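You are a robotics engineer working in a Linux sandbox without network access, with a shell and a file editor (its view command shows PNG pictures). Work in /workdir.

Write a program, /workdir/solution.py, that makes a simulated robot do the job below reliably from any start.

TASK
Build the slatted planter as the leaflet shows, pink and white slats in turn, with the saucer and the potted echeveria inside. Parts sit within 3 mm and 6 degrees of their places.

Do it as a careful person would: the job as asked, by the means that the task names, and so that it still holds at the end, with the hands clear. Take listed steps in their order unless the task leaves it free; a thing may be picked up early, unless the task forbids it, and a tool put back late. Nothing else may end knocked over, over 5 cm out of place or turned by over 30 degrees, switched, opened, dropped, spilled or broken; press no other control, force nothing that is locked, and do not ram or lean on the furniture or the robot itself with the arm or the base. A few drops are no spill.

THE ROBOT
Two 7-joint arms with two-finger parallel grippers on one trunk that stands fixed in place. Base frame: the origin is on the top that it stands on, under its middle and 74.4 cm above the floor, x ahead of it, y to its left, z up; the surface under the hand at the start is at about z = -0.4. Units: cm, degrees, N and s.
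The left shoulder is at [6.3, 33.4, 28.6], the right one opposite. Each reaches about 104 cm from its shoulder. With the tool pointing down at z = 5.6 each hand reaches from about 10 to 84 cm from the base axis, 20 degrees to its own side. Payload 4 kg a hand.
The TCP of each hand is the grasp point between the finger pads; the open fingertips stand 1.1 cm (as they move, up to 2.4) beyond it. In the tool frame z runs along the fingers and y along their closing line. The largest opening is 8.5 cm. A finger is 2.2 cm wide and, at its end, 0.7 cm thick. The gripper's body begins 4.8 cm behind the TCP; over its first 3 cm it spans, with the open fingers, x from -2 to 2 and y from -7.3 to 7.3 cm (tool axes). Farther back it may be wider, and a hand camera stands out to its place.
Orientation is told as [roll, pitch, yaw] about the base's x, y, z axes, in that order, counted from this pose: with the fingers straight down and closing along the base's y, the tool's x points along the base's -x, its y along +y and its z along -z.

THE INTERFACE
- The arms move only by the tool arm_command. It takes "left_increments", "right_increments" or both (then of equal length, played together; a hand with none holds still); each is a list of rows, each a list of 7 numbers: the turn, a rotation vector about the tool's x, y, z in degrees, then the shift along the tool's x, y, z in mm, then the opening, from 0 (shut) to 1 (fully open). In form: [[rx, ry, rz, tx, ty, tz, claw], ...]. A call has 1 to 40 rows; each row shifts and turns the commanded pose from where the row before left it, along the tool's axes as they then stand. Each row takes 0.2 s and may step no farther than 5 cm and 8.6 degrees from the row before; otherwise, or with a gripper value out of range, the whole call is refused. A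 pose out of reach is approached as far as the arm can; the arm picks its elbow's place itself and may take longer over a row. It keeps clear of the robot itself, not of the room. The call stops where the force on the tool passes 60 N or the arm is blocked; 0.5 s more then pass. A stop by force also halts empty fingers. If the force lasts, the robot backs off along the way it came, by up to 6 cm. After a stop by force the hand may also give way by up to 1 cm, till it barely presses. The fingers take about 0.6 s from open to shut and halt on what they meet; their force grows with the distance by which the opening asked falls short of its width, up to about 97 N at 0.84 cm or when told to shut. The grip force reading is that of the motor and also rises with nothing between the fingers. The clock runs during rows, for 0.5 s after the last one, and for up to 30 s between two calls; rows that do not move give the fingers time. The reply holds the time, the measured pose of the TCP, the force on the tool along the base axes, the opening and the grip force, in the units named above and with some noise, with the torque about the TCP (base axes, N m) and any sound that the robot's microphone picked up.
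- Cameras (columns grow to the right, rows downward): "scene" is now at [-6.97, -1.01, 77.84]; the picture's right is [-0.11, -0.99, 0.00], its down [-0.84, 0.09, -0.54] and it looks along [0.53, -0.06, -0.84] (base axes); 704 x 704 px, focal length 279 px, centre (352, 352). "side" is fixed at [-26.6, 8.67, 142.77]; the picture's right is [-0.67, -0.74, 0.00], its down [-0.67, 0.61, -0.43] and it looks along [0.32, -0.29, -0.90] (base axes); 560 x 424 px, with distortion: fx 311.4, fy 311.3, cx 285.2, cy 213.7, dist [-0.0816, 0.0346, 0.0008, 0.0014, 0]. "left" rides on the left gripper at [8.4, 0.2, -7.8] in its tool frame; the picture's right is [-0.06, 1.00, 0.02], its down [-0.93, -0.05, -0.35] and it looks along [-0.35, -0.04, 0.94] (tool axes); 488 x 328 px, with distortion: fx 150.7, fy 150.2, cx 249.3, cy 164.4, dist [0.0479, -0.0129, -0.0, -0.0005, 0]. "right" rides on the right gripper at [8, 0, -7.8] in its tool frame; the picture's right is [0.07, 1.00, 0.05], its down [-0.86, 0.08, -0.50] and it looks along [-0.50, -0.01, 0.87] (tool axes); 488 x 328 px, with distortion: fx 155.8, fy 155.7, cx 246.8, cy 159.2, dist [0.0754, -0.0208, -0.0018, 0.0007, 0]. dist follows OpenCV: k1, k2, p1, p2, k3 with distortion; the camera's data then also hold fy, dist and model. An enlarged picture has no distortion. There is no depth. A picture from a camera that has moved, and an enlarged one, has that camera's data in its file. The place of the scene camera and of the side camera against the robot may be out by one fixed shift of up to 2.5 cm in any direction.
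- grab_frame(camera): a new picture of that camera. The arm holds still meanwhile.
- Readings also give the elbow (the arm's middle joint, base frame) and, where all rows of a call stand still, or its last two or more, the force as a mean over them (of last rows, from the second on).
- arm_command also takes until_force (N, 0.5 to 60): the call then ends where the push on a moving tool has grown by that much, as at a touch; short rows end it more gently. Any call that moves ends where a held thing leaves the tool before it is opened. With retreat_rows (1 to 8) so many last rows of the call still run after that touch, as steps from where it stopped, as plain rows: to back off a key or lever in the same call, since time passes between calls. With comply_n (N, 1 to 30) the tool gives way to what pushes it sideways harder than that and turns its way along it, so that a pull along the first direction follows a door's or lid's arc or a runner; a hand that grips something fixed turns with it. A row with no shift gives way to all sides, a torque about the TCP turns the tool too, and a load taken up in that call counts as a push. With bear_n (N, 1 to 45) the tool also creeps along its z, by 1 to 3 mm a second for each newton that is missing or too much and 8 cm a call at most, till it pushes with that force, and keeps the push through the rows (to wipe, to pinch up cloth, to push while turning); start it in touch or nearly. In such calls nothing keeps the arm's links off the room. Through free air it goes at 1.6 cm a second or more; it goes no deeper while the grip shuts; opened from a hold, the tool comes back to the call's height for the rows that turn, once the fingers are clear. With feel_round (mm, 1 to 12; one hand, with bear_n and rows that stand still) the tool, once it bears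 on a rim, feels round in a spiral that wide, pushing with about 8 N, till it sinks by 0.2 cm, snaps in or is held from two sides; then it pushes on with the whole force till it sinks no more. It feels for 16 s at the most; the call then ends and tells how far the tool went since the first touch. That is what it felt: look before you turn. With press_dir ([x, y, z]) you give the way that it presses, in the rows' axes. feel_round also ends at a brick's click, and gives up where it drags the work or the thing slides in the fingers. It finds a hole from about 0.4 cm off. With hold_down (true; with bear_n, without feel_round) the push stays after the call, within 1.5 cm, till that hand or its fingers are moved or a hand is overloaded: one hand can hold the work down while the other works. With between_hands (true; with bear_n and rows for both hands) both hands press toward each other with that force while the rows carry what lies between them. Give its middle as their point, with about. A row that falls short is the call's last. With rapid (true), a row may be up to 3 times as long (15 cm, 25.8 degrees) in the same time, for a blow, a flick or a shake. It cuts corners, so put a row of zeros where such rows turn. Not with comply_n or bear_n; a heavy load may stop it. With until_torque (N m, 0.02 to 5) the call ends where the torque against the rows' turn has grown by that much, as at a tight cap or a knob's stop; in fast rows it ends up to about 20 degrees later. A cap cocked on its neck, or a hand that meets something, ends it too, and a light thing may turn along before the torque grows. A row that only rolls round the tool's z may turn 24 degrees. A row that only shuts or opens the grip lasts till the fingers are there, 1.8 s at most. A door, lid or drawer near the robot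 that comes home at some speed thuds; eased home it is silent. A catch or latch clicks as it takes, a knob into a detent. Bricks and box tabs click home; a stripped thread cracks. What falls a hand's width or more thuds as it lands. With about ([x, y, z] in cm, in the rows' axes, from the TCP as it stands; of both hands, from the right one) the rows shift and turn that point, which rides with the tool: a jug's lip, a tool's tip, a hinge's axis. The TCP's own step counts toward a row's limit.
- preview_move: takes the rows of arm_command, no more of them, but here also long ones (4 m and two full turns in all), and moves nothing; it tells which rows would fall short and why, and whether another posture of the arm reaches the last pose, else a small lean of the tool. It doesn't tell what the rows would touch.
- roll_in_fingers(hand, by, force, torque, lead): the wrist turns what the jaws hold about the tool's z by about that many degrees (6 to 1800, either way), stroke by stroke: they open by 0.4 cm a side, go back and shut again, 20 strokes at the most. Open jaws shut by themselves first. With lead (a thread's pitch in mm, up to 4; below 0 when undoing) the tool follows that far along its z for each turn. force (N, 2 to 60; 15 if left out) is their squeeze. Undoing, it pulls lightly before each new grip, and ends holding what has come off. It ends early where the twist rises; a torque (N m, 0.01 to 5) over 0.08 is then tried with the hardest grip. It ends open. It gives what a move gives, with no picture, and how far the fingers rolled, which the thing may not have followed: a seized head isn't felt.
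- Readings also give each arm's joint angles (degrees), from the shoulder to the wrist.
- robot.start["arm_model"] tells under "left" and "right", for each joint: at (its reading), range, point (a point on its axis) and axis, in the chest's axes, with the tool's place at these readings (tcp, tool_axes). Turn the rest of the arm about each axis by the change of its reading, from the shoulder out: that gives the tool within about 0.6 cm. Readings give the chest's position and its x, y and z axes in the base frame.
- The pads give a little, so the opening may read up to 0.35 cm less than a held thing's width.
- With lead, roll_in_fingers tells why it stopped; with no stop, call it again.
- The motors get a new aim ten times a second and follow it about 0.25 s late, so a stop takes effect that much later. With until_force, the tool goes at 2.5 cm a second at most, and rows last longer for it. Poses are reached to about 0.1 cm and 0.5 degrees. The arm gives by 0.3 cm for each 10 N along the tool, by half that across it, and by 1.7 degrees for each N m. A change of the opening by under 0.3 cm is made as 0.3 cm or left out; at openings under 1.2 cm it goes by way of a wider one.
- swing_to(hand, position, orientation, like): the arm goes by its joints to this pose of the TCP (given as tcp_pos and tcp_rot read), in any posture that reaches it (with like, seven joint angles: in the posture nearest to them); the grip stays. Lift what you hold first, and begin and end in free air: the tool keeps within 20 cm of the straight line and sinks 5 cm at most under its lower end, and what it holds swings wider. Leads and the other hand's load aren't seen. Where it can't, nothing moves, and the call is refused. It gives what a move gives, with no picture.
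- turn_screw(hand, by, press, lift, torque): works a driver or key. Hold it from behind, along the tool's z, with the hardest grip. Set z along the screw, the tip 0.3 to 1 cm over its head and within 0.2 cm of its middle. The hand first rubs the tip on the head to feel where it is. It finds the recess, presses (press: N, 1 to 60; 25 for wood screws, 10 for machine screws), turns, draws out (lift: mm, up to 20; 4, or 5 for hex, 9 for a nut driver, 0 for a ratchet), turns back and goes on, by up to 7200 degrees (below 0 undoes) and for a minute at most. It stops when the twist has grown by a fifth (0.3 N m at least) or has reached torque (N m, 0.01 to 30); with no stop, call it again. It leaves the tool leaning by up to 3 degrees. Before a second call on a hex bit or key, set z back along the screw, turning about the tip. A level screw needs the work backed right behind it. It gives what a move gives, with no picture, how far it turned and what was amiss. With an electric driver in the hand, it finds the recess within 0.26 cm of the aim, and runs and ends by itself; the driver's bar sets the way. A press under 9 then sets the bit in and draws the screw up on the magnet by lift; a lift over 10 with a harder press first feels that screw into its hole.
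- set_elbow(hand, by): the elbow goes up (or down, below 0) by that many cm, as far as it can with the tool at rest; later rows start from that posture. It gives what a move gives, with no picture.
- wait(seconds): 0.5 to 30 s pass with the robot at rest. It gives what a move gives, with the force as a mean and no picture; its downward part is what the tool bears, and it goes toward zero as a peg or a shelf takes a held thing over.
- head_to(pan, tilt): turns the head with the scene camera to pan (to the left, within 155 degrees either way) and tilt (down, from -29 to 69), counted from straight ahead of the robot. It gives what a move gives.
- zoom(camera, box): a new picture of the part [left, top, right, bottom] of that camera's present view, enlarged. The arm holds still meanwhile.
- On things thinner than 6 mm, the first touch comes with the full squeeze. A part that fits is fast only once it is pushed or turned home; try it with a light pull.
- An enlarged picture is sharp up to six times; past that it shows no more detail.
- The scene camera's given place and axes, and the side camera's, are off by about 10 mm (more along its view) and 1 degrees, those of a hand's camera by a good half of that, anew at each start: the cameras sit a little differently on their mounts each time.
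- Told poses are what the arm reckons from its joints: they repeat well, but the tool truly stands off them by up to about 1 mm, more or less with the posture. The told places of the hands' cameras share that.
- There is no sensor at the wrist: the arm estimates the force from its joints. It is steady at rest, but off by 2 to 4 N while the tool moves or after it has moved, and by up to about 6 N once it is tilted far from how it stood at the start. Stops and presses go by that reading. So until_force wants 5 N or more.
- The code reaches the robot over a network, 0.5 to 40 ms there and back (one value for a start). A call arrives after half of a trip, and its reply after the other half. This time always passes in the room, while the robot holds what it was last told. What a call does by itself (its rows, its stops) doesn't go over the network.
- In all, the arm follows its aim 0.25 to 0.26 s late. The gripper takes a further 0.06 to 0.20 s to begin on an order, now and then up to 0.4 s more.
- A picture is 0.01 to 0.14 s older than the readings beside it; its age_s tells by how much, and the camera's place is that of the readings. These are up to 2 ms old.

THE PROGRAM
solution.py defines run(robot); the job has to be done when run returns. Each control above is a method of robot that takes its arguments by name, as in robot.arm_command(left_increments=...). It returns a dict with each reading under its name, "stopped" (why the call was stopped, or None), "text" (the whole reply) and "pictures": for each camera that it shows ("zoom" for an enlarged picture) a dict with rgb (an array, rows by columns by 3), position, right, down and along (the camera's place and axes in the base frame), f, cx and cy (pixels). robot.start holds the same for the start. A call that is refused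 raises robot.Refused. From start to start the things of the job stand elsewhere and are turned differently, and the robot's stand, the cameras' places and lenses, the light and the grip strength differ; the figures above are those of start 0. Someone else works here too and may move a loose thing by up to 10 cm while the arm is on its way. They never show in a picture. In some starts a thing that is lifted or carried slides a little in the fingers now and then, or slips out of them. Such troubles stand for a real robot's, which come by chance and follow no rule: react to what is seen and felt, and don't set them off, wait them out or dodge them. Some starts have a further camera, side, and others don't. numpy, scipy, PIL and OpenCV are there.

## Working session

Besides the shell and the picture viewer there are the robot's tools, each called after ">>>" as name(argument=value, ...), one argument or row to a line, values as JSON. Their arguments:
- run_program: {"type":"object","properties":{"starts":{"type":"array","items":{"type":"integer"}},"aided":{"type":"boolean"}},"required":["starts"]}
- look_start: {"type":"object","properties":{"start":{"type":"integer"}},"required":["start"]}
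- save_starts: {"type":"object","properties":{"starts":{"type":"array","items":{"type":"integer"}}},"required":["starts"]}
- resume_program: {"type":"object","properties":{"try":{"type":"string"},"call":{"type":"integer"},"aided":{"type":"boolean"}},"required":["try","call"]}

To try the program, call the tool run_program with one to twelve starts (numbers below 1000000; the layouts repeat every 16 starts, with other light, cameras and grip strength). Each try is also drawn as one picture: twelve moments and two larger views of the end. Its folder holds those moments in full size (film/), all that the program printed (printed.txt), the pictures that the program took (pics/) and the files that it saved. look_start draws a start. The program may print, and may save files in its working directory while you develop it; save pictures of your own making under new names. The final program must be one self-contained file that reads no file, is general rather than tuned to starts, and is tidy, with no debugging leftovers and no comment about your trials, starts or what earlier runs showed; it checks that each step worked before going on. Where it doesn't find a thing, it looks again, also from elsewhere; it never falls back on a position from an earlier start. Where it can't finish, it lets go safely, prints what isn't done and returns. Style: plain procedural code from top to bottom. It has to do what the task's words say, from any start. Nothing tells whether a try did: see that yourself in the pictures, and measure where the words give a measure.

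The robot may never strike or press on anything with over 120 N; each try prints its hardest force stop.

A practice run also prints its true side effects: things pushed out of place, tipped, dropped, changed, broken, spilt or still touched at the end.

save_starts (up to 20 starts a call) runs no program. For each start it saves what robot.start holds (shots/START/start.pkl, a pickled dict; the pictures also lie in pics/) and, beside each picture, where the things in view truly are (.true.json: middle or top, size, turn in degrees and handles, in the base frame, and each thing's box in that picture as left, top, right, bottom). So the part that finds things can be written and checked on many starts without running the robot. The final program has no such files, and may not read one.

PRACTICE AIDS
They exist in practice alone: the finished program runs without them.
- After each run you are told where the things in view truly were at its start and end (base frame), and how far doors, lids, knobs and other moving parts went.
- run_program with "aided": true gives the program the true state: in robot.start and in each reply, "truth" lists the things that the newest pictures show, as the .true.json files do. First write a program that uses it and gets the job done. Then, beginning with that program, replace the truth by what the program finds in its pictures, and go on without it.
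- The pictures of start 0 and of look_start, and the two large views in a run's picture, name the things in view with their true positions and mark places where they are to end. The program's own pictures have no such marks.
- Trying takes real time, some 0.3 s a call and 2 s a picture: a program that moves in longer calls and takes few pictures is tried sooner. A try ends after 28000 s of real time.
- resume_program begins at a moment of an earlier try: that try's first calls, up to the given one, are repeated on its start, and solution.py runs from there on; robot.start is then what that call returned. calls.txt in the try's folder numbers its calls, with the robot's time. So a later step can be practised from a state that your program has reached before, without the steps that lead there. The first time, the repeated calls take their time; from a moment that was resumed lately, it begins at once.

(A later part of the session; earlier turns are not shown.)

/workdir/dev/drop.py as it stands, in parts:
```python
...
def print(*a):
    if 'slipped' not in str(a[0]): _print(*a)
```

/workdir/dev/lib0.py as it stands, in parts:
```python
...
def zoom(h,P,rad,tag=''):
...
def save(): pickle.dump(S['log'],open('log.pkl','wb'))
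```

>>> run_program(
  starts=[1001,2002,3003,4004,5005,6006,7007,8008,9009,10010,11011,12012],
)

```text
start 1001: the program ran to its end; ended at 504 s after 409 calls; force stops 0; side effects: none; picture: runs/027_start1001/film.png
truly, at the start (base frame, cm): pink slat middle [20.9, 24.0, 4.4], turned 101.0 degrees; white slat middle [22.3, 16.3, 4.4], turned 101.0 degrees; pink slat middle [21.6, 20.1, 4.4], turned 101.0 degrees; white slat middle [28.5, -16.6, 4.4], turned 101.0 degrees; pink slat middle [27.8, -12.8, 4.4], turned 101.0 degrees; white slat middle [23.0, 12.4, 4.4], turned -79.0 degrees; pink slat middle [29.2, -20.5, 4.4], turned -79.0 degrees; white slat middle [29.9, -24.3, 4.4], turned 101.0 degrees; top ring middle [35.3, 19.9, 2.0], turned -58.0 degrees; drip saucer middle [42.4, -0.8, 1.7], turned 169.0 degrees; potted echeveria middle [48.3, -23.0, 5.7], turned -116.0 degrees; planter leaflet middle [60.1, 6.6, 13.1], turned -80.0 degrees; planter project board middle [33.7, 1.4, 0.9], turned -79.0 degrees; planter base middle [30.0, 0.7, 1.5], turned -79.0 degrees; cactus middle [70.8, -26.0, 7.8], turned -131.0 degrees
truly, at the end (base frame, cm): pink slat middle [29.4, 4.4, 4.7], turned 11.0 degrees; white slat middle [28.0, -2.5, 4.7], turned 146.0 degrees; pink slat middle [26.4, -0.1, 4.7], turned 101.0 degrees; white slat middle [33.3, -1.5, 4.7], turned 56.0 degrees; pink slat middle [30.9, -3.1, 4.7], turned 11.0 degrees; white slat middle [32.3, 3.8, 4.7], turned -34.0 degrees; pink slat middle [33.9, 1.4, 4.7], turned -79.0 degrees; white slat middle [27.0, 2.8, 4.7], turned 57.0 degrees; top ring middle [30.1, 0.6, 7.5], turned -79.0 degrees; drip saucer middle [30.2, 0.6, 2.3], turned 165.0 degrees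; potted echeveria middle [30.2, 0.7, 6.7], turned -76.0 degrees; yellow t-shirt middle [16.0, 54.6, 3.3], its own corners (two of the hem, then the upper outer ends) [[10.5, 51.1, -0.1], [14.6, 56.7, -0.1], [26.6, 55.5, -0.1], [19.1, 51.2, -0.1]], the middle of its top edge [17.9, 52.8, 7.5], 17% lying open; brush pot middle [48.9, 56.0, 4.5], turned -176.0 degrees
The planter is built.

start 2002: the program ran to its end; ended at 518 s after 402 calls; force stops 0; side effects: none; picture: runs/027_start2002/film.png
truly, at the start (base frame, cm): pink slat middle [23.8, 20.7, 4.3], turned -86.0 degrees; white slat middle [22.9, 32.4, 4.3], turned 94.0 degrees; pink slat middle [23.2, 28.5, 4.3], turned 94.0 degrees; white slat middle [26.0, -8.6, 4.3], turned -86.0 degrees; pink slat middle [25.7, -4.7, 4.3], turned 94.0 degrees; white slat middle [26.3, -12.5, 4.3], turned 94.0 degrees; pink slat middle [23.5, 24.6, 4.3], turned 94.0 degrees; white slat middle [26.6, -16.4, 4.3], turned 94.0 degrees; top ring middle [35.3, 28.7, 1.9], turned -71.0 degrees; drip saucer middle [44.2, 12.0, 1.6], turned 30.0 degrees; potted echeveria middle [36.9, -19.4, 5.6], turned 82.0 degrees; planter base middle [29.4, 8.4, 1.4], turned -86.0 degrees; planter project board middle [33.1, 8.7, 0.9], turned -86.0 degrees; planter leaflet middle [60.0, 9.3, 13.0], turned -87.0 degrees; brush pot middle [41.4, 65.6, 4.5], turned -17.0 degrees; yellow t-shirt middle [21.3, 63.6, 3.2], its own corners (two of the hem, then the upper outer ends) [[15.5, 60.6, -0.1], [20.2, 65.7, -0.1], [32.0, 63.3, -0.1], [24.0, 59.8, -0.2]], the middle of its top edge [23.1, 61.5, 7.4], 17% lying open
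truly, at the end (base frame, cm): pink slat middle [29.1, 12.1, 4.6], turned 4.0 degrees; white slat middle [32.2, 5.8, 4.6], turned 49.0 degrees; pink slat middle [25.5, 8.1, 4.6], turned 94.0 degrees; white slat middle [31.8, 11.2, 4.6], turned -41.0 degrees; pink slat middle [29.6, 4.5, 4.6], turned 4.0 degrees; white slat middle [26.9, 5.4, 4.6], turned 139.0 degrees; pink slat middle [33.1, 8.6, 4.6], turned 94.0 degrees; white slat middle [26.5, 10.8, 4.6], turned 49.0 degrees; top ring middle [29.4, 8.4, 7.4], turned -86.0 degrees; drip saucer middle [29.3, 8.2, 2.3], turned 20.0 degrees; potted echeveria middle [29.4, 8.5, 6.6], turned 116.0 degrees; yellow t-shirt middle [21.3, 63.6, 3.2], its own corners (two of the hem, then the upper outer ends) [[15.5, 60.6, -0.1], [20.2, 65.7, -0.1], [32.0, 63.3, -0.1], [24.0, 59.8, -0.2]], the middle of its top edge [23.1, 61.5, 7.4], 17% lying open; brush pot middle [41.4, 65.6, 4.5], turned -17.0 degrees; clear tub middle [-2.1, 58.9, 6.3], turned -49.0 degrees
The planter is built.

start 3003: the program ran to its end; ended at 533 s after 417 calls; force stops 0; side effects: none; picture: runs/027_start3003/film.png
truly, at the start (base frame, cm): pink slat middle [21.2, -21.9, 4.3], turned -96.0 degrees; white slat middle [25.9, 23.3, 4.3], turned 84.0 degrees; pink slat middle [25.5, 19.3, 4.3], turned 84.0 degrees; white slat middle [22.4, -10.2, 4.3], turned 84.0 degrees; pink slat middle [25.1, 15.4, 4.3], turned 84.0 degrees; white slat middle [22.0, -14.1, 4.3], turned 84.0 degrees; pink slat middle [21.6, -18.0, 4.3], turned 84.0 degrees; white slat middle [26.4, 27.2, 4.3], turned 83.0 degrees; top ring middle [37.4, 20.5, 1.9], turned -73.0 degrees; drip saucer middle [38.0, 0.2, 1.6], turned -70.0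 degrees; potted echeveria middle [37.2, -24.6, 5.6], turned 180.0 degrees; planter leaflet middle [58.1, -7.2, 13.0], turned -97.0 degrees; planter project board middle [32.2, 1.7, 0.8], turned -96.0 degrees; planter base middle [28.4, 2.1, 1.4], turned -96.0 degrees
truly, at the end (base frame, cm): pink slat middle [27.9, -1.6, 4.6], turned 174.0 degrees; white slat middle [31.3, 4.6, 4.6], turned 129.0 degrees; pink slat middle [32.1, 1.8, 4.6], turned 84.0 degrees; white slat middle [30.7, -0.8, 4.6], turned 39.0 degrees; pink slat middle [28.7, 6.0, 4.6], turned 174.0 degrees; white slat middle [25.3, -0.2, 4.6], turned 129.0 degrees; pink slat middle [24.5, 2.6, 4.6], turned 84.0 degrees; white slat middle [25.9, 5.2, 4.6], turned -141.0 degrees; top ring middle [28.3, 2.2, 7.5], turned -96.0 degrees; drip saucer middle [28.4, 2.3, 2.3], turned -16.0 degrees; potted echeveria middle [28.2, 2.3, 6.7], turned -141.0 degrees; yellow t-shirt middle [30.5, 57.9, 3.2], its own corners (two of the hem, then the upper outer ends) [[24.2, 56.0, -0.1], [29.8, 60.2, -0.1], [40.9, 55.7, -0.1], [32.5, 53.7, -0.2]], the middle of its top edge [31.8, 55.5, 7.4], 17% lying open; cactus middle [10.3, 55.4, 7.8], turned 132.0 degrees; clear tub middle [54.1, 56.8, 6.3], turned -39.0 degrees
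The pink slat slipped out of the fingers.
The planter is built.

start 4004: the program ran to its end; ended at 511 s after 396 calls; force stops 0; side effects: none; picture: runs/027_start4004/film.png
truly, at the start (base frame, cm): pink slat middle [26.6, 33.3, 4.2], turned 92.0 degrees; white slat middle [26.9, 25.2, 4.2], turned 92.0 degrees; pink slat middle [28.6, -13.6, 4.2], turned -88.0 degrees; white slat middle [26.7, 29.2, 4.2], turned -88.0 degrees; pink slat middle [28.7, -17.7, 4.2], turned 92.0 degrees; white slat middle [27.1, 21.1, 4.2], turned 92.0 degrees; pink slat middle [28.4, -9.5, 4.2], turned 92.0 degrees; white slat middle [28.2, -5.5, 4.2], turned 92.0 degrees; top ring middle [37.0, 27.8, 1.7], turned -157.0 degrees; drip saucer middle [49.8, -3.5, 1.4], turned -86.0 degrees; potted echeveria middle [39.2, -20.6, 5.5], turned -122.0 degrees; planter leaflet middle [63.4, 10.2, 12.7], turned -89.0 degrees; planter base middle [32.5, 8.0, 1.2], turned -88.0 degrees; planter project board middle [36.4, 8.2, 0.6], turned -88.0 degrees
truly, at the end (base frame, cm): pink slat middle [28.6, 7.8, 4.5], turned 92.0 degrees; white slat middle [35.3, 10.8, 4.5], turned 136.0 degrees; pink slat middle [36.5, 8.0, 4.5], turned -88.0 degrees; white slat middle [29.7, 10.7, 4.5], turned -134.0 degrees; pink slat middle [32.7, 4.0, 4.5], turned 2.0 degrees; white slat middle [29.8, 5.1, 4.5], turned 136.0 degrees; pink slat middle [32.5, 11.9, 4.5], turned 2.0 degrees; white slat middle [35.4, 5.2, 4.5], turned 46.0 degrees; top ring middle [32.6, 7.9, 7.4], turned -179.0 degrees; drip saucer middle [32.7, 7.9, 2.1], turned 35.0 degrees; potted echeveria middle [32.6, 7.9, 6.6], turned -75.0 degrees; yellow t-shirt middle [26.4, 63.4, 2.9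], its own corners (two of the hem, then the upper outer ends) [[20.6, 60.7, -0.4], [25.4, 65.7, -0.4], [37.1, 62.8, -0.4], [29.0, 59.6, -0.5]], the middle of its top edge [28.1, 61.3, 7.1], 17% lying open; cactus middle [61.5, 56.1, 7.5], turned -128.0 degrees
The planter is built.

start 5005: the program ran to its end; ended at 643 s after 496 calls; force stops 0; side effects: none; picture: runs/027_start5005/film.png
truly, at the start (base frame, cm): pink slat middle [24.6, -11.2, 4.0], turned -99.0 degrees; white slat middle [29.2, 19.4, 4.0], turned 81.0 degrees; pink slat middle [29.8, 23.4, 4.0], turned 81.0 degrees; white slat middle [30.5, 27.5, 4.0], turned 81.0 degrees; pink slat middle [28.6, 15.3, 4.0], turned -99.0 degrees; white slat middle [24.0, -15.2, 4.0], turned 81.0 degrees; pink slat middle [23.4, -19.3, 4.0], turned 81.0 degrees; white slat middle [22.7, -23.3, 4.0], turned 81.0 degrees; top ring middle [43.1, 21.2, 1.5], turned 35.0 degrees; drip saucer middle [40.7, -3.0, 1.2], turned -163.0 degrees; potted echeveria middle [32.8, -23.6, 5.4], turned 118.0 degrees; planter leaflet middle [61.6, -2.6, 12.5], turned -99.0 degrees; planter project board middle [35.3, 0.8, 0.4], turned -99.0 degrees; planter base middle [31.4, 1.3, 1.0], turned -99.0 degrees
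truly, at the end (base frame, cm): pink slat middle [30.8, -2.7, 4.3], turned 171.0 degrees; white slat middle [34.6, 3.7, 4.3], turned 126.0 degrees; pink slat middle [35.3, 0.7, 4.3], turned 81.0 degrees; white slat middle [28.2, -1.1, 4.3], turned 126.0 degrees; pink slat middle [32.0, 5.3, 4.3], turned -9.0 degrees; white slat middle [33.8, -1.9, 4.3], turned 36.0 degrees; pink slat middle [27.4, 1.9, 4.3], turned 81.0 degrees; white slat middle [29.0, 4.5, 4.3], turned 36.0 degrees; top ring middle [31.4, 1.3, 7.3], turned -9.0 degrees; drip saucer middle [31.5, 1.3, 1.9], turned -97.0 degrees; potted echeveria middle [31.4, 1.3, 6.4], turned -65.0 degrees; yellow t-shirt middle [36.2, 56.9, 2.7], its own corners (two of the hem, then the upper outer ends) [[29.9, 55.3, -0.7], [35.5, 59.3, -0.7], [46.5, 54.2, -0.6], [38.0, 52.6, -0.7]], the middle of its top edge [37.4, 54.5, 6.9], 17% lying open
The white slat slipped out of the fingers.
The potted echeveria slipped out of the fingers.
The planter is built.

start 6006: the program ran to its end; ended at 519 s after 398 calls; force stops 0; side effects: none; picture: runs/027_start6006/film.png
truly, at the start (base frame, cm): pink slat middle [33.3, 27.3, 3.8], turned -103.0 degrees; white slat middle [35.1, 35.1, 3.8], turned -103.0 degrees; pink slat middle [24.0, -13.2, 3.8], turned -103.0 degrees; white slat middle [32.4, 23.5, 3.8], turned 77.0 degrees; pink slat middle [26.6, -1.7, 3.8], turned 77.0 degrees; white slat middle [34.2, 31.2, 3.8], turned 77.0 degrees; pink slat middle [24.8, -9.4, 3.8], turned 77.0 degrees; white slat middle [25.7, -5.5, 3.8], turned 77.0 degrees; top ring middle [46.6, 25.2, 1.3], turned 74.0 degrees; drip saucer middle [35.9, -3.2, 1.0], turned 59.0 degrees; potted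 echeveria middle [29.7, -17.5, 5.1], turned 38.0 degrees; planter leaflet middle [64.4, 4.6, 12.4], turned -102.0 degrees; planter base middle [34.1, 9.8, 0.8], turned -103.0 degrees; planter project board middle [37.8, 9.0, 0.3], turned -103.0 degrees
truly, at the end (base frame, cm): pink slat middle [37.8, 9.1, 4.0], turned -103.0 degrees; white slat middle [30.7, 8.0, 4.0], turned 122.0 degrees; pink slat middle [30.3, 10.9, 4.0], turned -103.0 degrees; white slat middle [32.0, 13.3, 4.0], turned -149.0 degrees; pink slat middle [34.9, 13.7, 4.0], turned 167.0 degrees; white slat middle [37.3, 12.0, 4.0], turned -59.0 degrees; pink slat middle [33.1, 6.2, 4.0], turned -13.0 degrees; white slat middle [36.0, 6.7, 4.0], turned -149.0 degrees; top ring middle [34.0, 10.0, 6.9], turned 32.0 degrees; drip saucer middle [34.0, 10.0, 1.7], turned 76.0 degrees; potted echeveria middle [34.1, 10.0, 6.1], turned 70.0 degrees; brush pot middle [16.1, 63.0, 3.9], turned -104.0 degrees; yellow t-shirt middle [42.9, 64.9, 2.6], its own corners (two of the hem, then the upper outer ends) [[36.5, 63.8, -0.7], [42.5, 67.3, -0.7], [53.0, 61.5, -0.7], [44.4, 60.5, -0.8]], the middle of its top edge [43.9, 62.4, 6.8], 17% lying open
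The planter is built.

start 7007: the program ran to its end; ended at 500 s after 402 calls; force stops 0; side effects: none; picture: runs/027_start7007/film.png
truly, at the start (base frame, cm): pink slat middle [31.0, -22.8, 4.4], turned 98.0 degrees; white slat middle [24.4, 22.8, 4.4], turned -82.0 degrees; pink slat middle [24.9, 18.8, 4.4], turned 98.0 degrees; white slat middle [29.8, -14.9, 4.4], turned 98.0 degrees; pink slat middle [26.1, 10.9, 4.4], turned 98.0 degrees; white slat middle [25.5, 14.8, 4.4], turned -82.0 degrees; pink slat middle [30.4, -18.9, 4.4], turned 98.0 degrees; white slat middle [31.6, -26.8, 4.4], turned 98.0 degrees; top ring middle [36.3, 18.8, 2.0], turned -62.0 degrees; drip saucer middle [45.9, 3.7, 1.7], turned 18.0 degrees; potted echeveria middle [47.7, -21.8, 5.8], turned 56.0 degrees; planter leaflet middle [63.4, 3.1, 13.0], turned -82.0 degrees; planter project board middle [36.4, -0.8, 0.9], turned -82.0 degrees; planter base middle [32.7, -1.3, 1.5], turned -82.0 degrees; cactus middle [61.0, 45.3, 7.8], turned 130.0 degrees
truly, at the end (base frame, cm): pink slat middle [36.4, -0.7, 4.7], turned 98.0 degrees; white slat middle [30.1, -4.4, 4.7], turned -37.0 degrees; pink slat middle [28.6, -1.8, 4.7], turned 98.0 degrees; white slat middle [35.6, -3.6, 4.7], turned 53.0 degrees; pink slat middle [32.0, 2.6, 4.7], turned -172.0 degrees; white slat middle [34.9, 1.8, 4.7], turned -37.0 degrees; pink slat middle [33.0, -5.1, 4.7], turned 8.0 degrees; white slat middle [29.4, 1.1, 4.7], turned 53.0 degrees; top ring middle [32.5, -1.3, 7.6], turned -82.0 degrees; drip saucer middle [32.6, -1.3, 2.4], turned 11.0 degrees; potted echeveria middle [32.4, -1.2, 6.8], turned 93.0 degrees; yellow t-shirt middle [20.9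, 53.2, 3.3], its own corners (two of the hem, then the upper outer ends) [[15.4, 49.9, -0.1], [19.7, 55.3, -0.1], [31.6, 53.6, -0.1], [23.9, 49.6, -0.1]], the middle of its top edge [22.8, 51.2, 7.5], 17% lying open; clear tub middle [46.9, 59.4, 6.3], turned -69.0 degrees; cactus middle [1.9, 50.1, 7.8], turned -174.0 degrees; cactus middle [61.0, 45.3, 7.8], turned 130.0 degrees
The planter is built.

start 8008: the program ran to its end; ended at 570 s after 432 calls; force stops 0; side effects: none; picture: runs/027_start8008/film.png
truly, at the start (base frame, cm): pink slat middle [23.7, 16.9, 4.4], turned 91.0 degrees; white slat middle [24.6, -22.8, 4.4], turned 91.0 degrees; pink slat middle [23.5, 25.3, 4.4], turned -89.0 degrees; white slat middle [24.5, -18.6, 4.4], turned 91.0 degrees; pink slat middle [24.4, -14.4, 4.4], turned 91.0 degrees; white slat middle [23.6, 21.1, 4.4], turned -89.0 degrees; pink slat middle [23.8, 12.8, 4.4], turned 91.0 degrees; white slat middle [24.7, -26.9, 4.4], turned 91.0 degrees; top ring middle [38.2, 19.2, 1.9], turned -115.0 degrees; drip saucer middle [31.5, -12.4, 1.6], turned -108.0 degrees; potted echeveria middle [33.4, -21.4, 5.8], turned -122.0 degrees; planter leaflet middle [60.2, -2.6, 12.8], turned -89.0 degrees; planter project board middle [33.0, -0.6, 0.8], turned -89.0 degrees; planter base middle [29.1, -0.7, 1.4], turned -89.0 degrees; cactus middle [61.9, 33.3, 7.6], turned 1.0 degrees; brush pot middle [52.6, 55.3, 4.3], turned 147.0 degrees
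truly, at the end (base frame, cm): pink slat middle [33.3, -0.5, 4.7], turned 92.0 degrees; white slat middle [26.1, 2.1, 4.7], turned 48.0 degrees; pink slat middle [29.3, -4.7, 4.7], turned -178.0 degrees; white slat middle [32.2, -3.4, 4.7], turned 47.0 degrees; pink slat middle [25.1, -0.8, 4.7], turned 93.0 degrees; white slat middle [31.9, 2.3, 4.7], turned -43.0 degrees; pink slat middle [29.0, 3.4, 4.7], turned -177.0 degrees; white slat middle [26.4, -3.7, 4.7], turned -42.0 degrees; top ring middle [29.2, -0.7, 7.8], turned -177.0 degrees; drip saucer middle [29.2, -0.6, 2.2], turned -79.0 degrees; potted echeveria middle [29.2, -0.6, 6.9], turned -104.0 degrees; yellow t-shirt middle [24.2, 54.8, 3.1], its own corners (two of the hem, then the upper outer ends) [[18.3, 52.2, -0.3], [23.2, 57.0, -0.3], [34.8, 54.0, -0.3], [26.7, 50.9, -0.3]], the middle of its top edge [25.8, 52.7, 7.2], 17% lying open; cactus middle [7.6, 56.5, 7.6], turned -1.0 degrees; brush pot middle [52.6, 55.3, 4.3], turned 147.0 degrees
The planter is built.

start 9009: the program ran to its end; ended at 507 s after 393 calls; force stops 0; side effects: none; picture: runs/027_start9009/film.png
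truly, at the start (base frame, cm): pink slat middle [23.4, 18.5, 4.5], turned -78.0 degrees; white slat middle [24.3, 14.4, 4.5], turned -79.0 degrees; pink slat middle [25.2, 10.4, 4.5], turned 103.0 degrees; white slat middle [26.1, 6.3, 4.5], turned 103.0 degrees; pink slat middle [32.0, -20.1, 4.5], turned 103.0 degrees; white slat middle [33.8, -28.2, 4.5], turned 103.0 degrees; pink slat middle [32.9, -24.1, 4.5], turned 103.0 degrees; white slat middle [34.7, -32.2, 4.5], turned -77.0 degrees; top ring middle [39.5, 15.5, 2.0], turned -93.0 degrees; drip saucer middle [50.2, -13.5, 1.6], turned 117.0 degrees; potted echeveria middle [53.8, -27.1, 5.9], turned 96.0 degrees; planter leaflet middle [64.4, 1.0, 12.9], turned -77.0 degrees; planter project board middle [37.8, -4.9, 0.8], turned -77.0 degrees; planter base middle [33.9, -5.8, 1.4], turned -77.0 degrees
truly, at the end (base frame, cm): pink slat middle [37.9, -4.8, 4.8], turned -77.0 degrees; white slat middle [36.1, -2.2, 4.8], turned -33.0 degrees; pink slat middle [33.0, -1.8, 4.8], turned 14.0 degrees; white slat middle [31.8, -9.1, 4.8], turned -32.0 degrees; pink slat middle [30.0, -6.6, 4.8], turned 103.0 degrees; white slat middle [37.4, -7.8, 4.8], turned -122.0 degrees; pink slat middle [34.9, -9.6, 4.8], turned 13.0 degrees; white slat middle [30.5, -3.5, 4.8], turned 59.0 degrees; top ring middle [33.9, -5.7, 7.8], turned -122.0 degrees; drip saucer middle [33.9, -5.7, 2.3], turned 100.0 degrees; potted echeveria middle [33.9, -5.6, 7.0], turned 124.0 degrees; cactus middle [14.4, -54.8, 7.7], turned -95.0 degrees; yellow t-shirt middle [18.3, 47.7, 3.2], its own corners (two of the hem, then the upper outer ends) [[12.9, 44.0, -0.2], [16.8, 49.7, -0.2], [28.8, 49.0, -0.2], [21.5, 44.4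, -0.2]], the middle of its top edge [20.3, 45.9, 7.3], 17% lying open; brush pot middle [48.3, 54.0, 4.4], turned -54.0 degrees
The planter is built.

start 10010: the program ran to its end; ended at 580 s after 464 calls; force stops 0; side effects: none; picture: runs/027_start10010/film.png
truly, at the start (base frame, cm): pink slat middle [21.2, -17.2, 3.7], turned 77.0 degrees; white slat middle [23.8, -5.7, 3.7], turned -103.0 degrees; pink slat middle [29.5, 19.2, 3.7], turned 79.0 degrees; white slat middle [31.3, 26.9, 3.7], turned -103.0 degrees; pink slat middle [30.4, 23.1, 3.7], turned -103.0 degrees; white slat middle [22.1, -13.3, 3.7], turned 77.0 degrees; pink slat middle [22.9, -9.5, 3.7], turned 77.0 degrees; white slat middle [32.1, 30.7, 3.7], turned 77.0 degrees; top ring middle [44.9, 21.8, 1.3], turned 98.0 degrees; drip saucer middle [46.4, -1.4, 1.0], turned 135.0 degrees; potted echeveria middle [32.0, -25.1, 5.0], turned -51.0 degrees; planter leaflet middle [63.4, 7.9, 12.4], turned -102.0 degrees; planter base middle [31.2, 5.7, 0.8], turned -103.0 degrees; planter project board middle [34.9, 4.9, 0.2], turned -103.0 degrees; cactus middle [74.7, 43.1, 7.2], turned 127.0 degrees
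truly, at the end (base frame, cm): pink slat middle [27.6, 6.7, 4.0], turned 76.0 degrees; white slat middle [33.3, 2.5, 4.0], turned -149.0 degrees; pink slat middle [32.2, 9.5, 4.0], turned 167.0 degrees; white slat middle [34.6, 7.8, 4.0], turned -59.0 degrees; pink slat middle [30.5, 2.1, 4.0], turned -14.0 degrees; white slat middle [29.3, 9.0, 4.0], turned 31.0 degrees; pink slat middle [35.1, 4.9, 4.0], turned 77.0 degrees; white slat middle [28.1, 3.8, 4.0], turned -59.0 degrees; top ring middle [31.3, 5.8, 6.8], turned 166.0 degrees; drip saucer middle [31.3, 5.7, 1.6], turned 46.0 degrees; potted echeveria middle [31.4, 5.8, 6.0], turned -5.0 degrees; yellow t-shirt middle [39.9, 60.8, 2.6], its own corners (two of the hem, then the upper outer ends) [[33.5, 59.7, -0.8], [39.4, 63.2, -0.8], [49.9, 57.4, -0.7], [41.4, 56.5, -0.8]], the middle of its top edge [40.9, 58.3, 6.8], 17% lying open
The planter is built.

start 11011: the program ran to its end; ended at 572 s after 457 calls; force stops 0; side effects: none; picture: runs/027_start11011/film.png
truly, at the start (base frame, cm): pink slat middle [26.1, 11.5, 4.5], turned -82.0 degrees; white slat middle [30.5, -18.4, 4.5], turned -82.0 degrees; pink slat middle [24.9, 19.5, 4.5], turned 98.0 degrees; white slat middle [31.1, -22.4, 4.5], turned -82.0 degrees; pink slat middle [31.7, -26.4, 4.5], turned 98.0 degrees; white slat middle [24.4, 23.5, 4.5], turned -82.0 degrees; pink slat middle [25.5, 15.5, 4.5], turned -82.0 degrees; white slat middle [29.9, -14.4, 4.5], turned 98.0 degrees; top ring middle [38.0, 19.4, 2.1], turned 98.0 degrees; drip saucer middle [43.2, 3.8, 1.8], turned 95.0 degrees; potted echeveria middle [38.0, -30.3, 5.9], turned -121.0 degrees; planter leaflet middle [62.4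, 9.4, 13.1], turned -81.0 degrees; planter base middle [32.8, -0.8, 1.6], turned -82.0 degrees; planter project board middle [36.5, -0.2, 1.0], turned -82.0 degrees; window handle middle [77.6, 10.5, 63.5], turned to 0.0 degrees (shut 0.0, open 90.0)
truly, at the end (base frame, cm): pink slat middle [36.7, -0.1, 4.8], turned -80.0 degrees; white slat middle [36.0, -3.0, 4.8], turned -126.0 degrees; pink slat middle [29.0, -1.4, 4.8], turned 99.0 degrees; white slat middle [29.7, 1.5, 4.8], turned -126.0 degrees; pink slat middle [33.4, -4.6, 4.8], turned 9.0 degrees; white slat middle [35.1, 2.4, 4.8], turned -35.0 degrees; pink slat middle [32.2, 3.1, 4.8], turned 9.0 degrees; white slat middle [30.5, -3.9, 4.8], turned -36.0 degrees; top ring middle [32.8, -0.7, 7.7], turned 54.0 degrees; drip saucer middle [33.0, -0.8, 2.4], turned 60.0 degrees; potted echeveria middle [32.8, -0.7, 6.9], turned 91.0 degrees; yellow t-shirt middle [21.0, 53.7, 3.3], its own corners (two of the hem, then the upper outer ends) [[15.4, 50.4, 0.0], [19.7, 55.8, 0.0], [31.6, 54.2, 0.0], [24.0, 50.2, -0.1]], the middle of its top edge [22.9, 51.8, 7.5], 17% lying open
truly, parts that move: window handle turns from 0 (shut) to 90 (open) degrees: 0 at the start, 0 to 0 on the way, 0 at the end
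The potted echeveria slipped out of the fingers.
The planter is built.

start 12012: the program ran to its end; ended at 549 s after 422 calls; force stops 0; side effects: none; picture: runs/027_start12012/film.png
truly, at the start (base frame, cm): pink slat middle [28.1, 21.1, 4.7], turned 83.0 degrees; white slat middle [23.5, -13.6, 4.7], turned -97.0 degrees; pink slat middle [28.6, 25.2, 4.7], turned 83.0 degrees; white slat middle [27.6, 17.0, 4.7], turned 83.0 degrees; pink slat middle [24.1, -9.5, 4.7], turned 83.0 degrees; white slat middle [23.0, -17.7, 4.7], turned 83.0 degrees; pink slat middle [29.2, 29.2, 4.7], turned -97.0 degrees; white slat middle [22.5, -21.7, 4.7], turned 83.0 degrees; top ring middle [41.4, 21.4, 2.2], turned 83.0 degrees; drip saucer middle [45.6, -9.0, 1.8], turned -98.0 degrees; potted echeveria middle [37.0, -24.7, 6.0], turned 101.0 degrees; planter base middle [30.7, 3.1, 1.6], turned -97.0 degrees; planter project board middle [34.5, 2.6, 1.0], turned -97.0 degrees; brush pot middle [68.8, 32.3, 4.6], turned 4.0 degrees; planter leaflet middle [60.9, -2.6, 13.1], turned -98.0 degrees; cactus middle [58.1, 57.0, 7.9], turned -67.0 degrees
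truly, at the end (base frame, cm): pink slat middle [31.2, 7.0, 5.0], turned 173.0 degrees; white slat middle [33.1, -0.1, 5.0], turned -143.0 degrees; pink slat middle [34.6, 2.6, 5.0], turned 82.0 degrees; white slat middle [27.5, 0.7, 5.0], turned 128.0 degrees; pink slat middle [26.7, 3.6, 5.0], turned 83.0 degrees; white slat middle [28.2, 6.2, 5.0], turned 37.0 degrees; pink slat middle [30.1, -0.9, 5.0], turned -7.0 degrees; white slat middle [33.8, 5.5, 5.0], turned 128.0 degrees; top ring middle [30.6, 3.1, 7.9], turned 37.0 degrees; drip saucer middle [30.7, 3.1, 2.5], turned 161.0 degrees; potted echeveria middle [30.6, 3.1, 7.1], turned 134.0 degrees; yellow t-shirt middle [34.3, 58.7, 3.4], its own corners (two of the hem, then the upper outer ends) [[28.0, 57.1, 0.0], [33.6, 61.1, 0.0], [44.6, 56.3, 0.0], [36.2, 54.5, 0.0]], the middle of its top edge [35.5, 56.4, 7.5], 17% lying open; clear tub middle [12.0, 63.6, 6.4], turned 111.0 degrees; cactus middle [58.1, 57.0, 7.9], turned -67.0 degrees
The pink slat slipped out of the fingers.
The planter is built.
```

```bash
cd /workdir && md5sum solution.py runs/027_start1001/solution.py && cat > /tmp/chk.py <<'E'
import numpy as np
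# start: base start (x,y,z,yaw); slats P,W,P,W.. (x,y,yaw); slat z; ring (x,y,z,yaw); saucer; pot
D={
1001:((30,.7,1.5,-79),[(29.4,4.4,11),(28,-2.5,146),(26.4,-.1,101),(33.3,-1.5,56),(30.9,-3.1,11),(32.3,3.8,-34),(33.9,1.4,-79),(27,2.8,57)],4.7,(30.1,.6,7.5,-79),(30.2,.6,2.3),(30.2,.7,6.7)),
2002:((29.4,8.4,1.4,-86),[(29.1,12.1,4),(32.2,5.8,49),(25.5,8.1,94),(31.8,11.2,-41),(29.6,4.5,4),(26.9,5.4,139),(33.1,8.6,94),(26.5,10.8,49)],4.6,(29.4,8.4,7.4,-86),(29.3,8.2,2.3),(29.4,8.5,6.6)),
3003:((28.4,2.1,1.4,-96),[(27.9,-1.6,174),(31.3,4.6,129),(32.1,1.8,84),(30.7,-.8,39),(28.7,6,174),(25.3,-.2,129),(24.5,2.6,84),(25.9,5.2,-141)],4.6,(28.3,2.2,7.5,-96),(28.4,2.3,2.3),(28.2,2.3,6.7)),
4004:((32.5,8,1.2,-88),[(28.6,7.8,92),(35.3,10.8,136),(36.5,8,-88),(29.7,10.7,-134),(32.7,4,2),(29.8,5.1,136),(32.5,11.9,2),(35.4,5.2,46)],4.5,(32.6,7.9,7.4,-179),(32.7,7.9,2.1),(32.6,7.9,6.6)),
5005:((31.4,1.3,1,-99),[(30.8,-2.7,171),(34.6,3.7,126),(35.3,.7,81),(28.2,-1.1,126),(32,5.3,-9),(33.8,-1.9,36),(27.4,1.9,81),(29,4.5,36)],4.3,(31.4,1.3,7.3,-9),(31.5,1.3,1.9),(31.4,1.3,6.4)),
6006:((34.1,9.8,.8,-103),[(37.8,9.1,-103),(30.7,8,122),(30.3,10.9,-103),(32,13.3,-149),(34.9,13.7,167),(37.3,12,-59),(33.1,6.2,-13),(36,6.7,-149)],4.0,(34,10,6.9,32),(34,10,1.7),(34.1,10,6.1)),
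7007:((32.7,-1.3,1.5,-82),[(36.4,-.7,98),(30.1,-4.4,-37),(28.6,-1.8,98),(35.6,-3.6,53),(32,2.6,-172),(34.9,1.8,-37),(33,-5.1,8),(29.4,1.1,53)],4.7,(32.5,-1.3,7.6,-82),(32.6,-1.3,2.4),(32.4,-1.2,6.8)),
8008:((29.1,-.7,1.4,-89),[(33.3,-.5,92),(26.1,2.1,48),(29.3,-4.7,-178),(32.2,-3.4,47),(25.1,-.8,93),(31.9,2.3,-43),(29,3.4,-177),(26.4,-3.7,-42)],4.7,(29.2,-.7,7.8,-177),(29.2,-.6,2.2),(29.2,-.6,6.9)),
9009:((33.9,-5.8,1.4,-77),[(37.9,-4.8,-77),(36.1,-2.2,-33),(33,-1.8,14),(31.8,-9.1,-32),(30,-6.6,103),(37.4,-7.8,-122),(34.9,-9.6,13),(30.5,-3.5,59)],4.8,(33.9,-5.7,7.8,-122),(33.9,-5.7,2.3),(33.9,-5.6,7)),
10010:((31.2,5.7,.8,-103),[(27.6,6.7,76),(33.3,2.5,-149),(32.2,9.5,167),(34.6,7.8,-59),(30.5,2.1,-14),(29.3,9,31),(35.1,4.9,77),(28.1,3.8,-59)],4.0,(31.3,5.8,6.8,166),(31.3,5.7,1.6),(31.4,5.8,6)),
11011:((32.8,-.8,1.6,-82),[(36.7,-.1,-80),(36,-3,-126),(29,-1.4,99),(29.7,1.5,-126),(33.4,-4.6,9),(35.1,2.4,-35),(32.2,3.1,9),(30.5,-3.9,-36)],4.8,(32.8,-.7,7.7,54),(33,-.8,2.4),(32.8,-.7,6.9)),
12012:((30.7,3.1,1.6,-97),[(31.2,7,173),(33.1,-.1,-143),(34.6,2.6,82),(27.5,.7,128),(26.7,3.6,83),(28.2,6.2,37),(30.1,-.9,-7),(33.8,5.5,128)],5.0,(30.6,3.1,7.9,37),(30.7,3.1,2.5),(30.6,3.1,7.1))}
w=lambda a,p:(a+p/2)%p-p/2
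for s,(b,S,z,r,sa,p) in D.items():
    S=np.array(S,float); c=S[:,:2].mean(0); d=S[:,:2]-c; R=np.hypot(*d.T); a=np.degrees(np.arctan2(d[:,1],d[:,0]))
    k=np.rint((a-b[3])/45).astype(int)%8; ang=np.radians(b[3]+45*k)
    off=np.hypot(*(d-R.mean()*np.c_[np.cos(ang),np.sin(ang)]).T).max()
    print(s,'alt',len(set(k))==8 and list(k%2)==[0,1]*4,'slat %.2f cm %.0f deg'%(off,abs(w(S[:,2]-b[3]-45*k-90,180)).max()),
      'ring %.2f %.0f deg'%(np.hypot(*(r[:2]-c)),abs(w(r[3]-b[3],45))),'saucer %.2f pot %.2f'%(np.hypot(*(sa[:2]-c)),np.hypot(*(p[:2]-c))),
      'base moved %.2f'%np.hypot(*(b[:2]-c)),'z',np.round(np.array([z,sa[2],r[2],p[2]])-b[2],1))
E
python /tmp/chk.py; python - <<'E'
import glob
from PIL import Image, ImageDraw
S=[1001,2002,3003,4004,5005,6006,7007,8008,9009,10010,11011,12012]
m=Image.new('RGB',(4*366,3*246))
for i,s in enumerate(S):
    f=sorted(glob.glob(f'/workdir/runs/027_start{s}/pics/*.png')+glob.glob(f'/workdir/runs/027_start{s}/pics/*.jpg'))
    print(s,len(f),f[-1].split('/')[-1],end='; ')
    im=Image.open(f[-1]).convert('RGB').resize((366,246)); ImageDraw.Draw(im).text((4,4),str(s),fill='yellow'); m.paste(im,(i%4*366,i//4*246))
m.save('/tmp/final.png')
E
echo; head -3 runs/027_start5005/calls.txt | cut -c1-200; grep -i -h -E "hardest|force" runs/027_*/printed.txt | sort | uniq -c
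```

```text
2be0ccaeea56eda03d2198eff92cb36f  solution.py
2be0ccaeea56eda03d2198eff92cb36f  runs/027_start1001/solution.py
1001 alt True slat 0.02 cm 1 deg ring 0.07 0 deg saucer 0.07 pot 0.07 base moved 0.16 z [3.2 0.8 6.  5.2]
2002 alt True slat 0.07 cm 0 deg ring 0.11 0 deg saucer 0.12 pot 0.20 base moved 0.11 z [3.2 0.9 6.  5.2]
3003 alt True slat 0.03 cm 0 deg ring 0.00 0 deg saucer 0.14 pot 0.14 base moved 0.14 z [3.2 0.9 6.1 5.3]
4004 alt True slat 0.09 cm 1 deg ring 0.05 1 deg saucer 0.14 pot 0.05 base moved 0.09 z [3.3 0.9 6.2 5.4]
5005 alt True slat 0.07 cm 0 deg ring 0.01 0 deg saucer 0.11 pot 0.01 base moved 0.01 z [3.3 0.9 6.3 5.4]
6006 alt True slat 0.07 cm 1 deg ring 0.02 0 deg saucer 0.02 pot 0.09 base moved 0.21 z [3.2 0.9 6.1 5.3]
7007 alt True slat 0.08 cm 0 deg ring 0.04 0 deg saucer 0.11 pot 0.12 base moved 0.20 z [3.2 0.9 6.1 5.3]
8008 alt True slat 0.15 cm 2 deg ring 0.05 2 deg saucer 0.07 pot 0.07 base moved 0.07 z [3.3 0.8 6.4 5.5]
9009 alt True slat 0.08 cm 1 deg ring 0.06 0 deg saucer 0.06 pot 0.09 base moved 0.13 z [3.4 0.9 6.4 5.6]
10010 alt True slat 0.08 cm 1 deg ring 0.04 1 deg saucer 0.10 pot 0.06 base moved 0.16 z [3.2 0.8 6.  5.2]
11011 alt True slat 0.11 cm 2 deg ring 0.06 1 deg saucer 0.18 pot 0.06 base moved 0.06 z [3.2 0.8 6.1 5.3]
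12012 alt True slat 0.08 cm 1 deg ring 0.06 1 deg saucer 0.06 pot 0.06 base moved 0.06 z [3.4 0.9 6.3 5.5]
1001 120 446_zoom.png; 2002 117 440_zoom.png; 3003 123 457_zoom.png; 4004 120 432_zoom.png; 5005 144 539_zoom.png; 6006 121 436_zoom.png; 7007 117 440_zoom.png; 8008 132 471_zoom.png; 9009 115 430_zoom.png; 10010 135 505_zoom.png; 11011 133 497_zoom.png; 12012 125 460_zoom.png; 
1 4.3 s swing_to
2 8.3 s swing_to
3 9.4 s head_to
```

View /tmp/final.png

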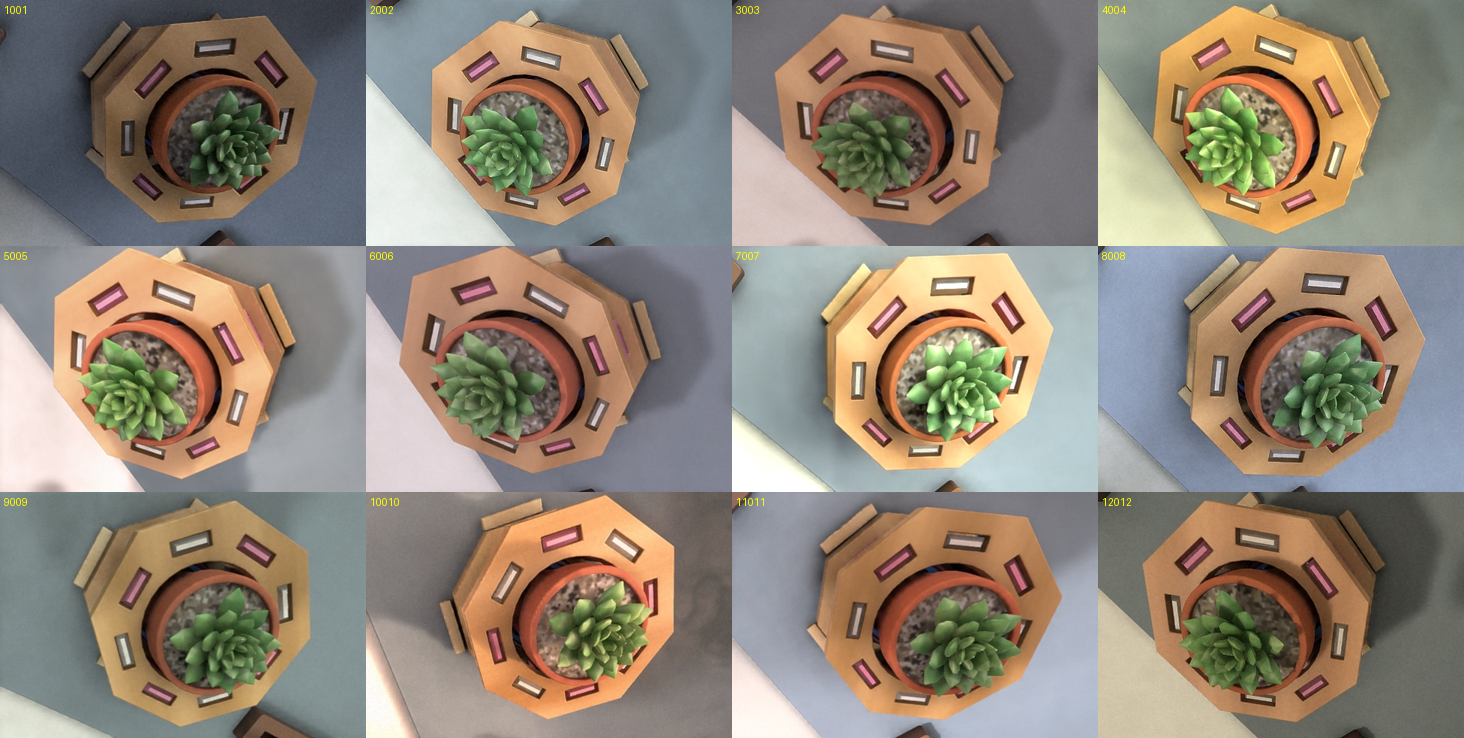

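View /workdir/runs/027_start5005/film.png

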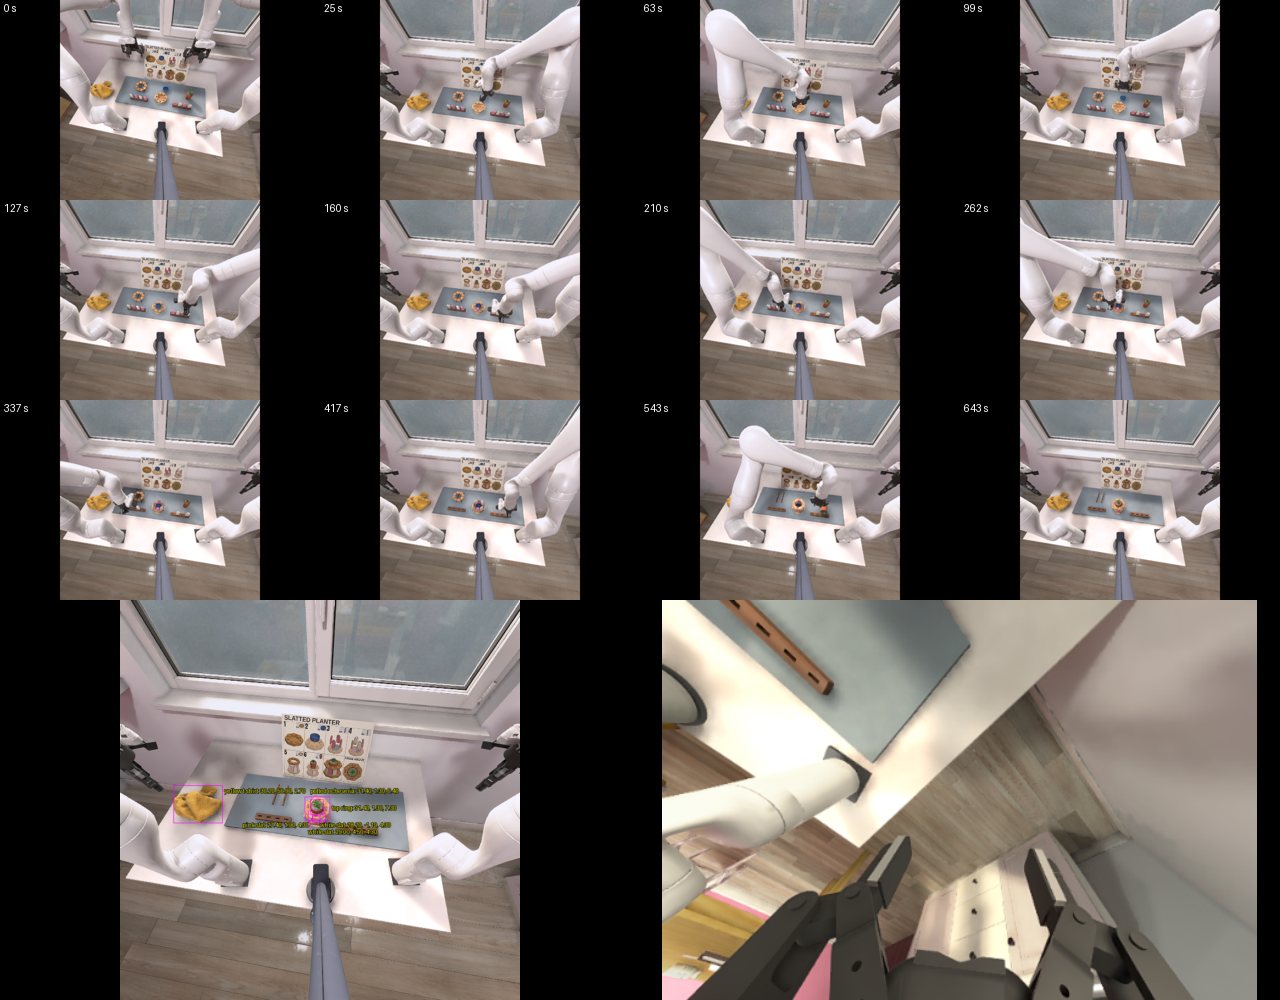

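```bash
cd /workdir && md5sum solution.py && python - <<'E'
import glob
from PIL import Image, ImageDraw
for s in (8008,10010):
    f=sorted(glob.glob(f'/workdir/runs/027_start{s}/pics/*zoom.png'))[17:]
    W,H,C=132,89,12
    m=Image.new('RGB',(C*W,((len(f)-1)//C+1)*H))
    for i,p in enumerate(f):
        im=Image.open(p).convert('RGB').resize((W,H)); ImageDraw.Draw(im).text((2,2),p.split('/')[-1][:3],fill='yellow'); m.paste(im,(i%C*W,i//C*H))
    m.save(f'/tmp/all{s}.png')
E
```

```text
2be0ccaeea56eda03d2198eff92cb36f  solution.py
```

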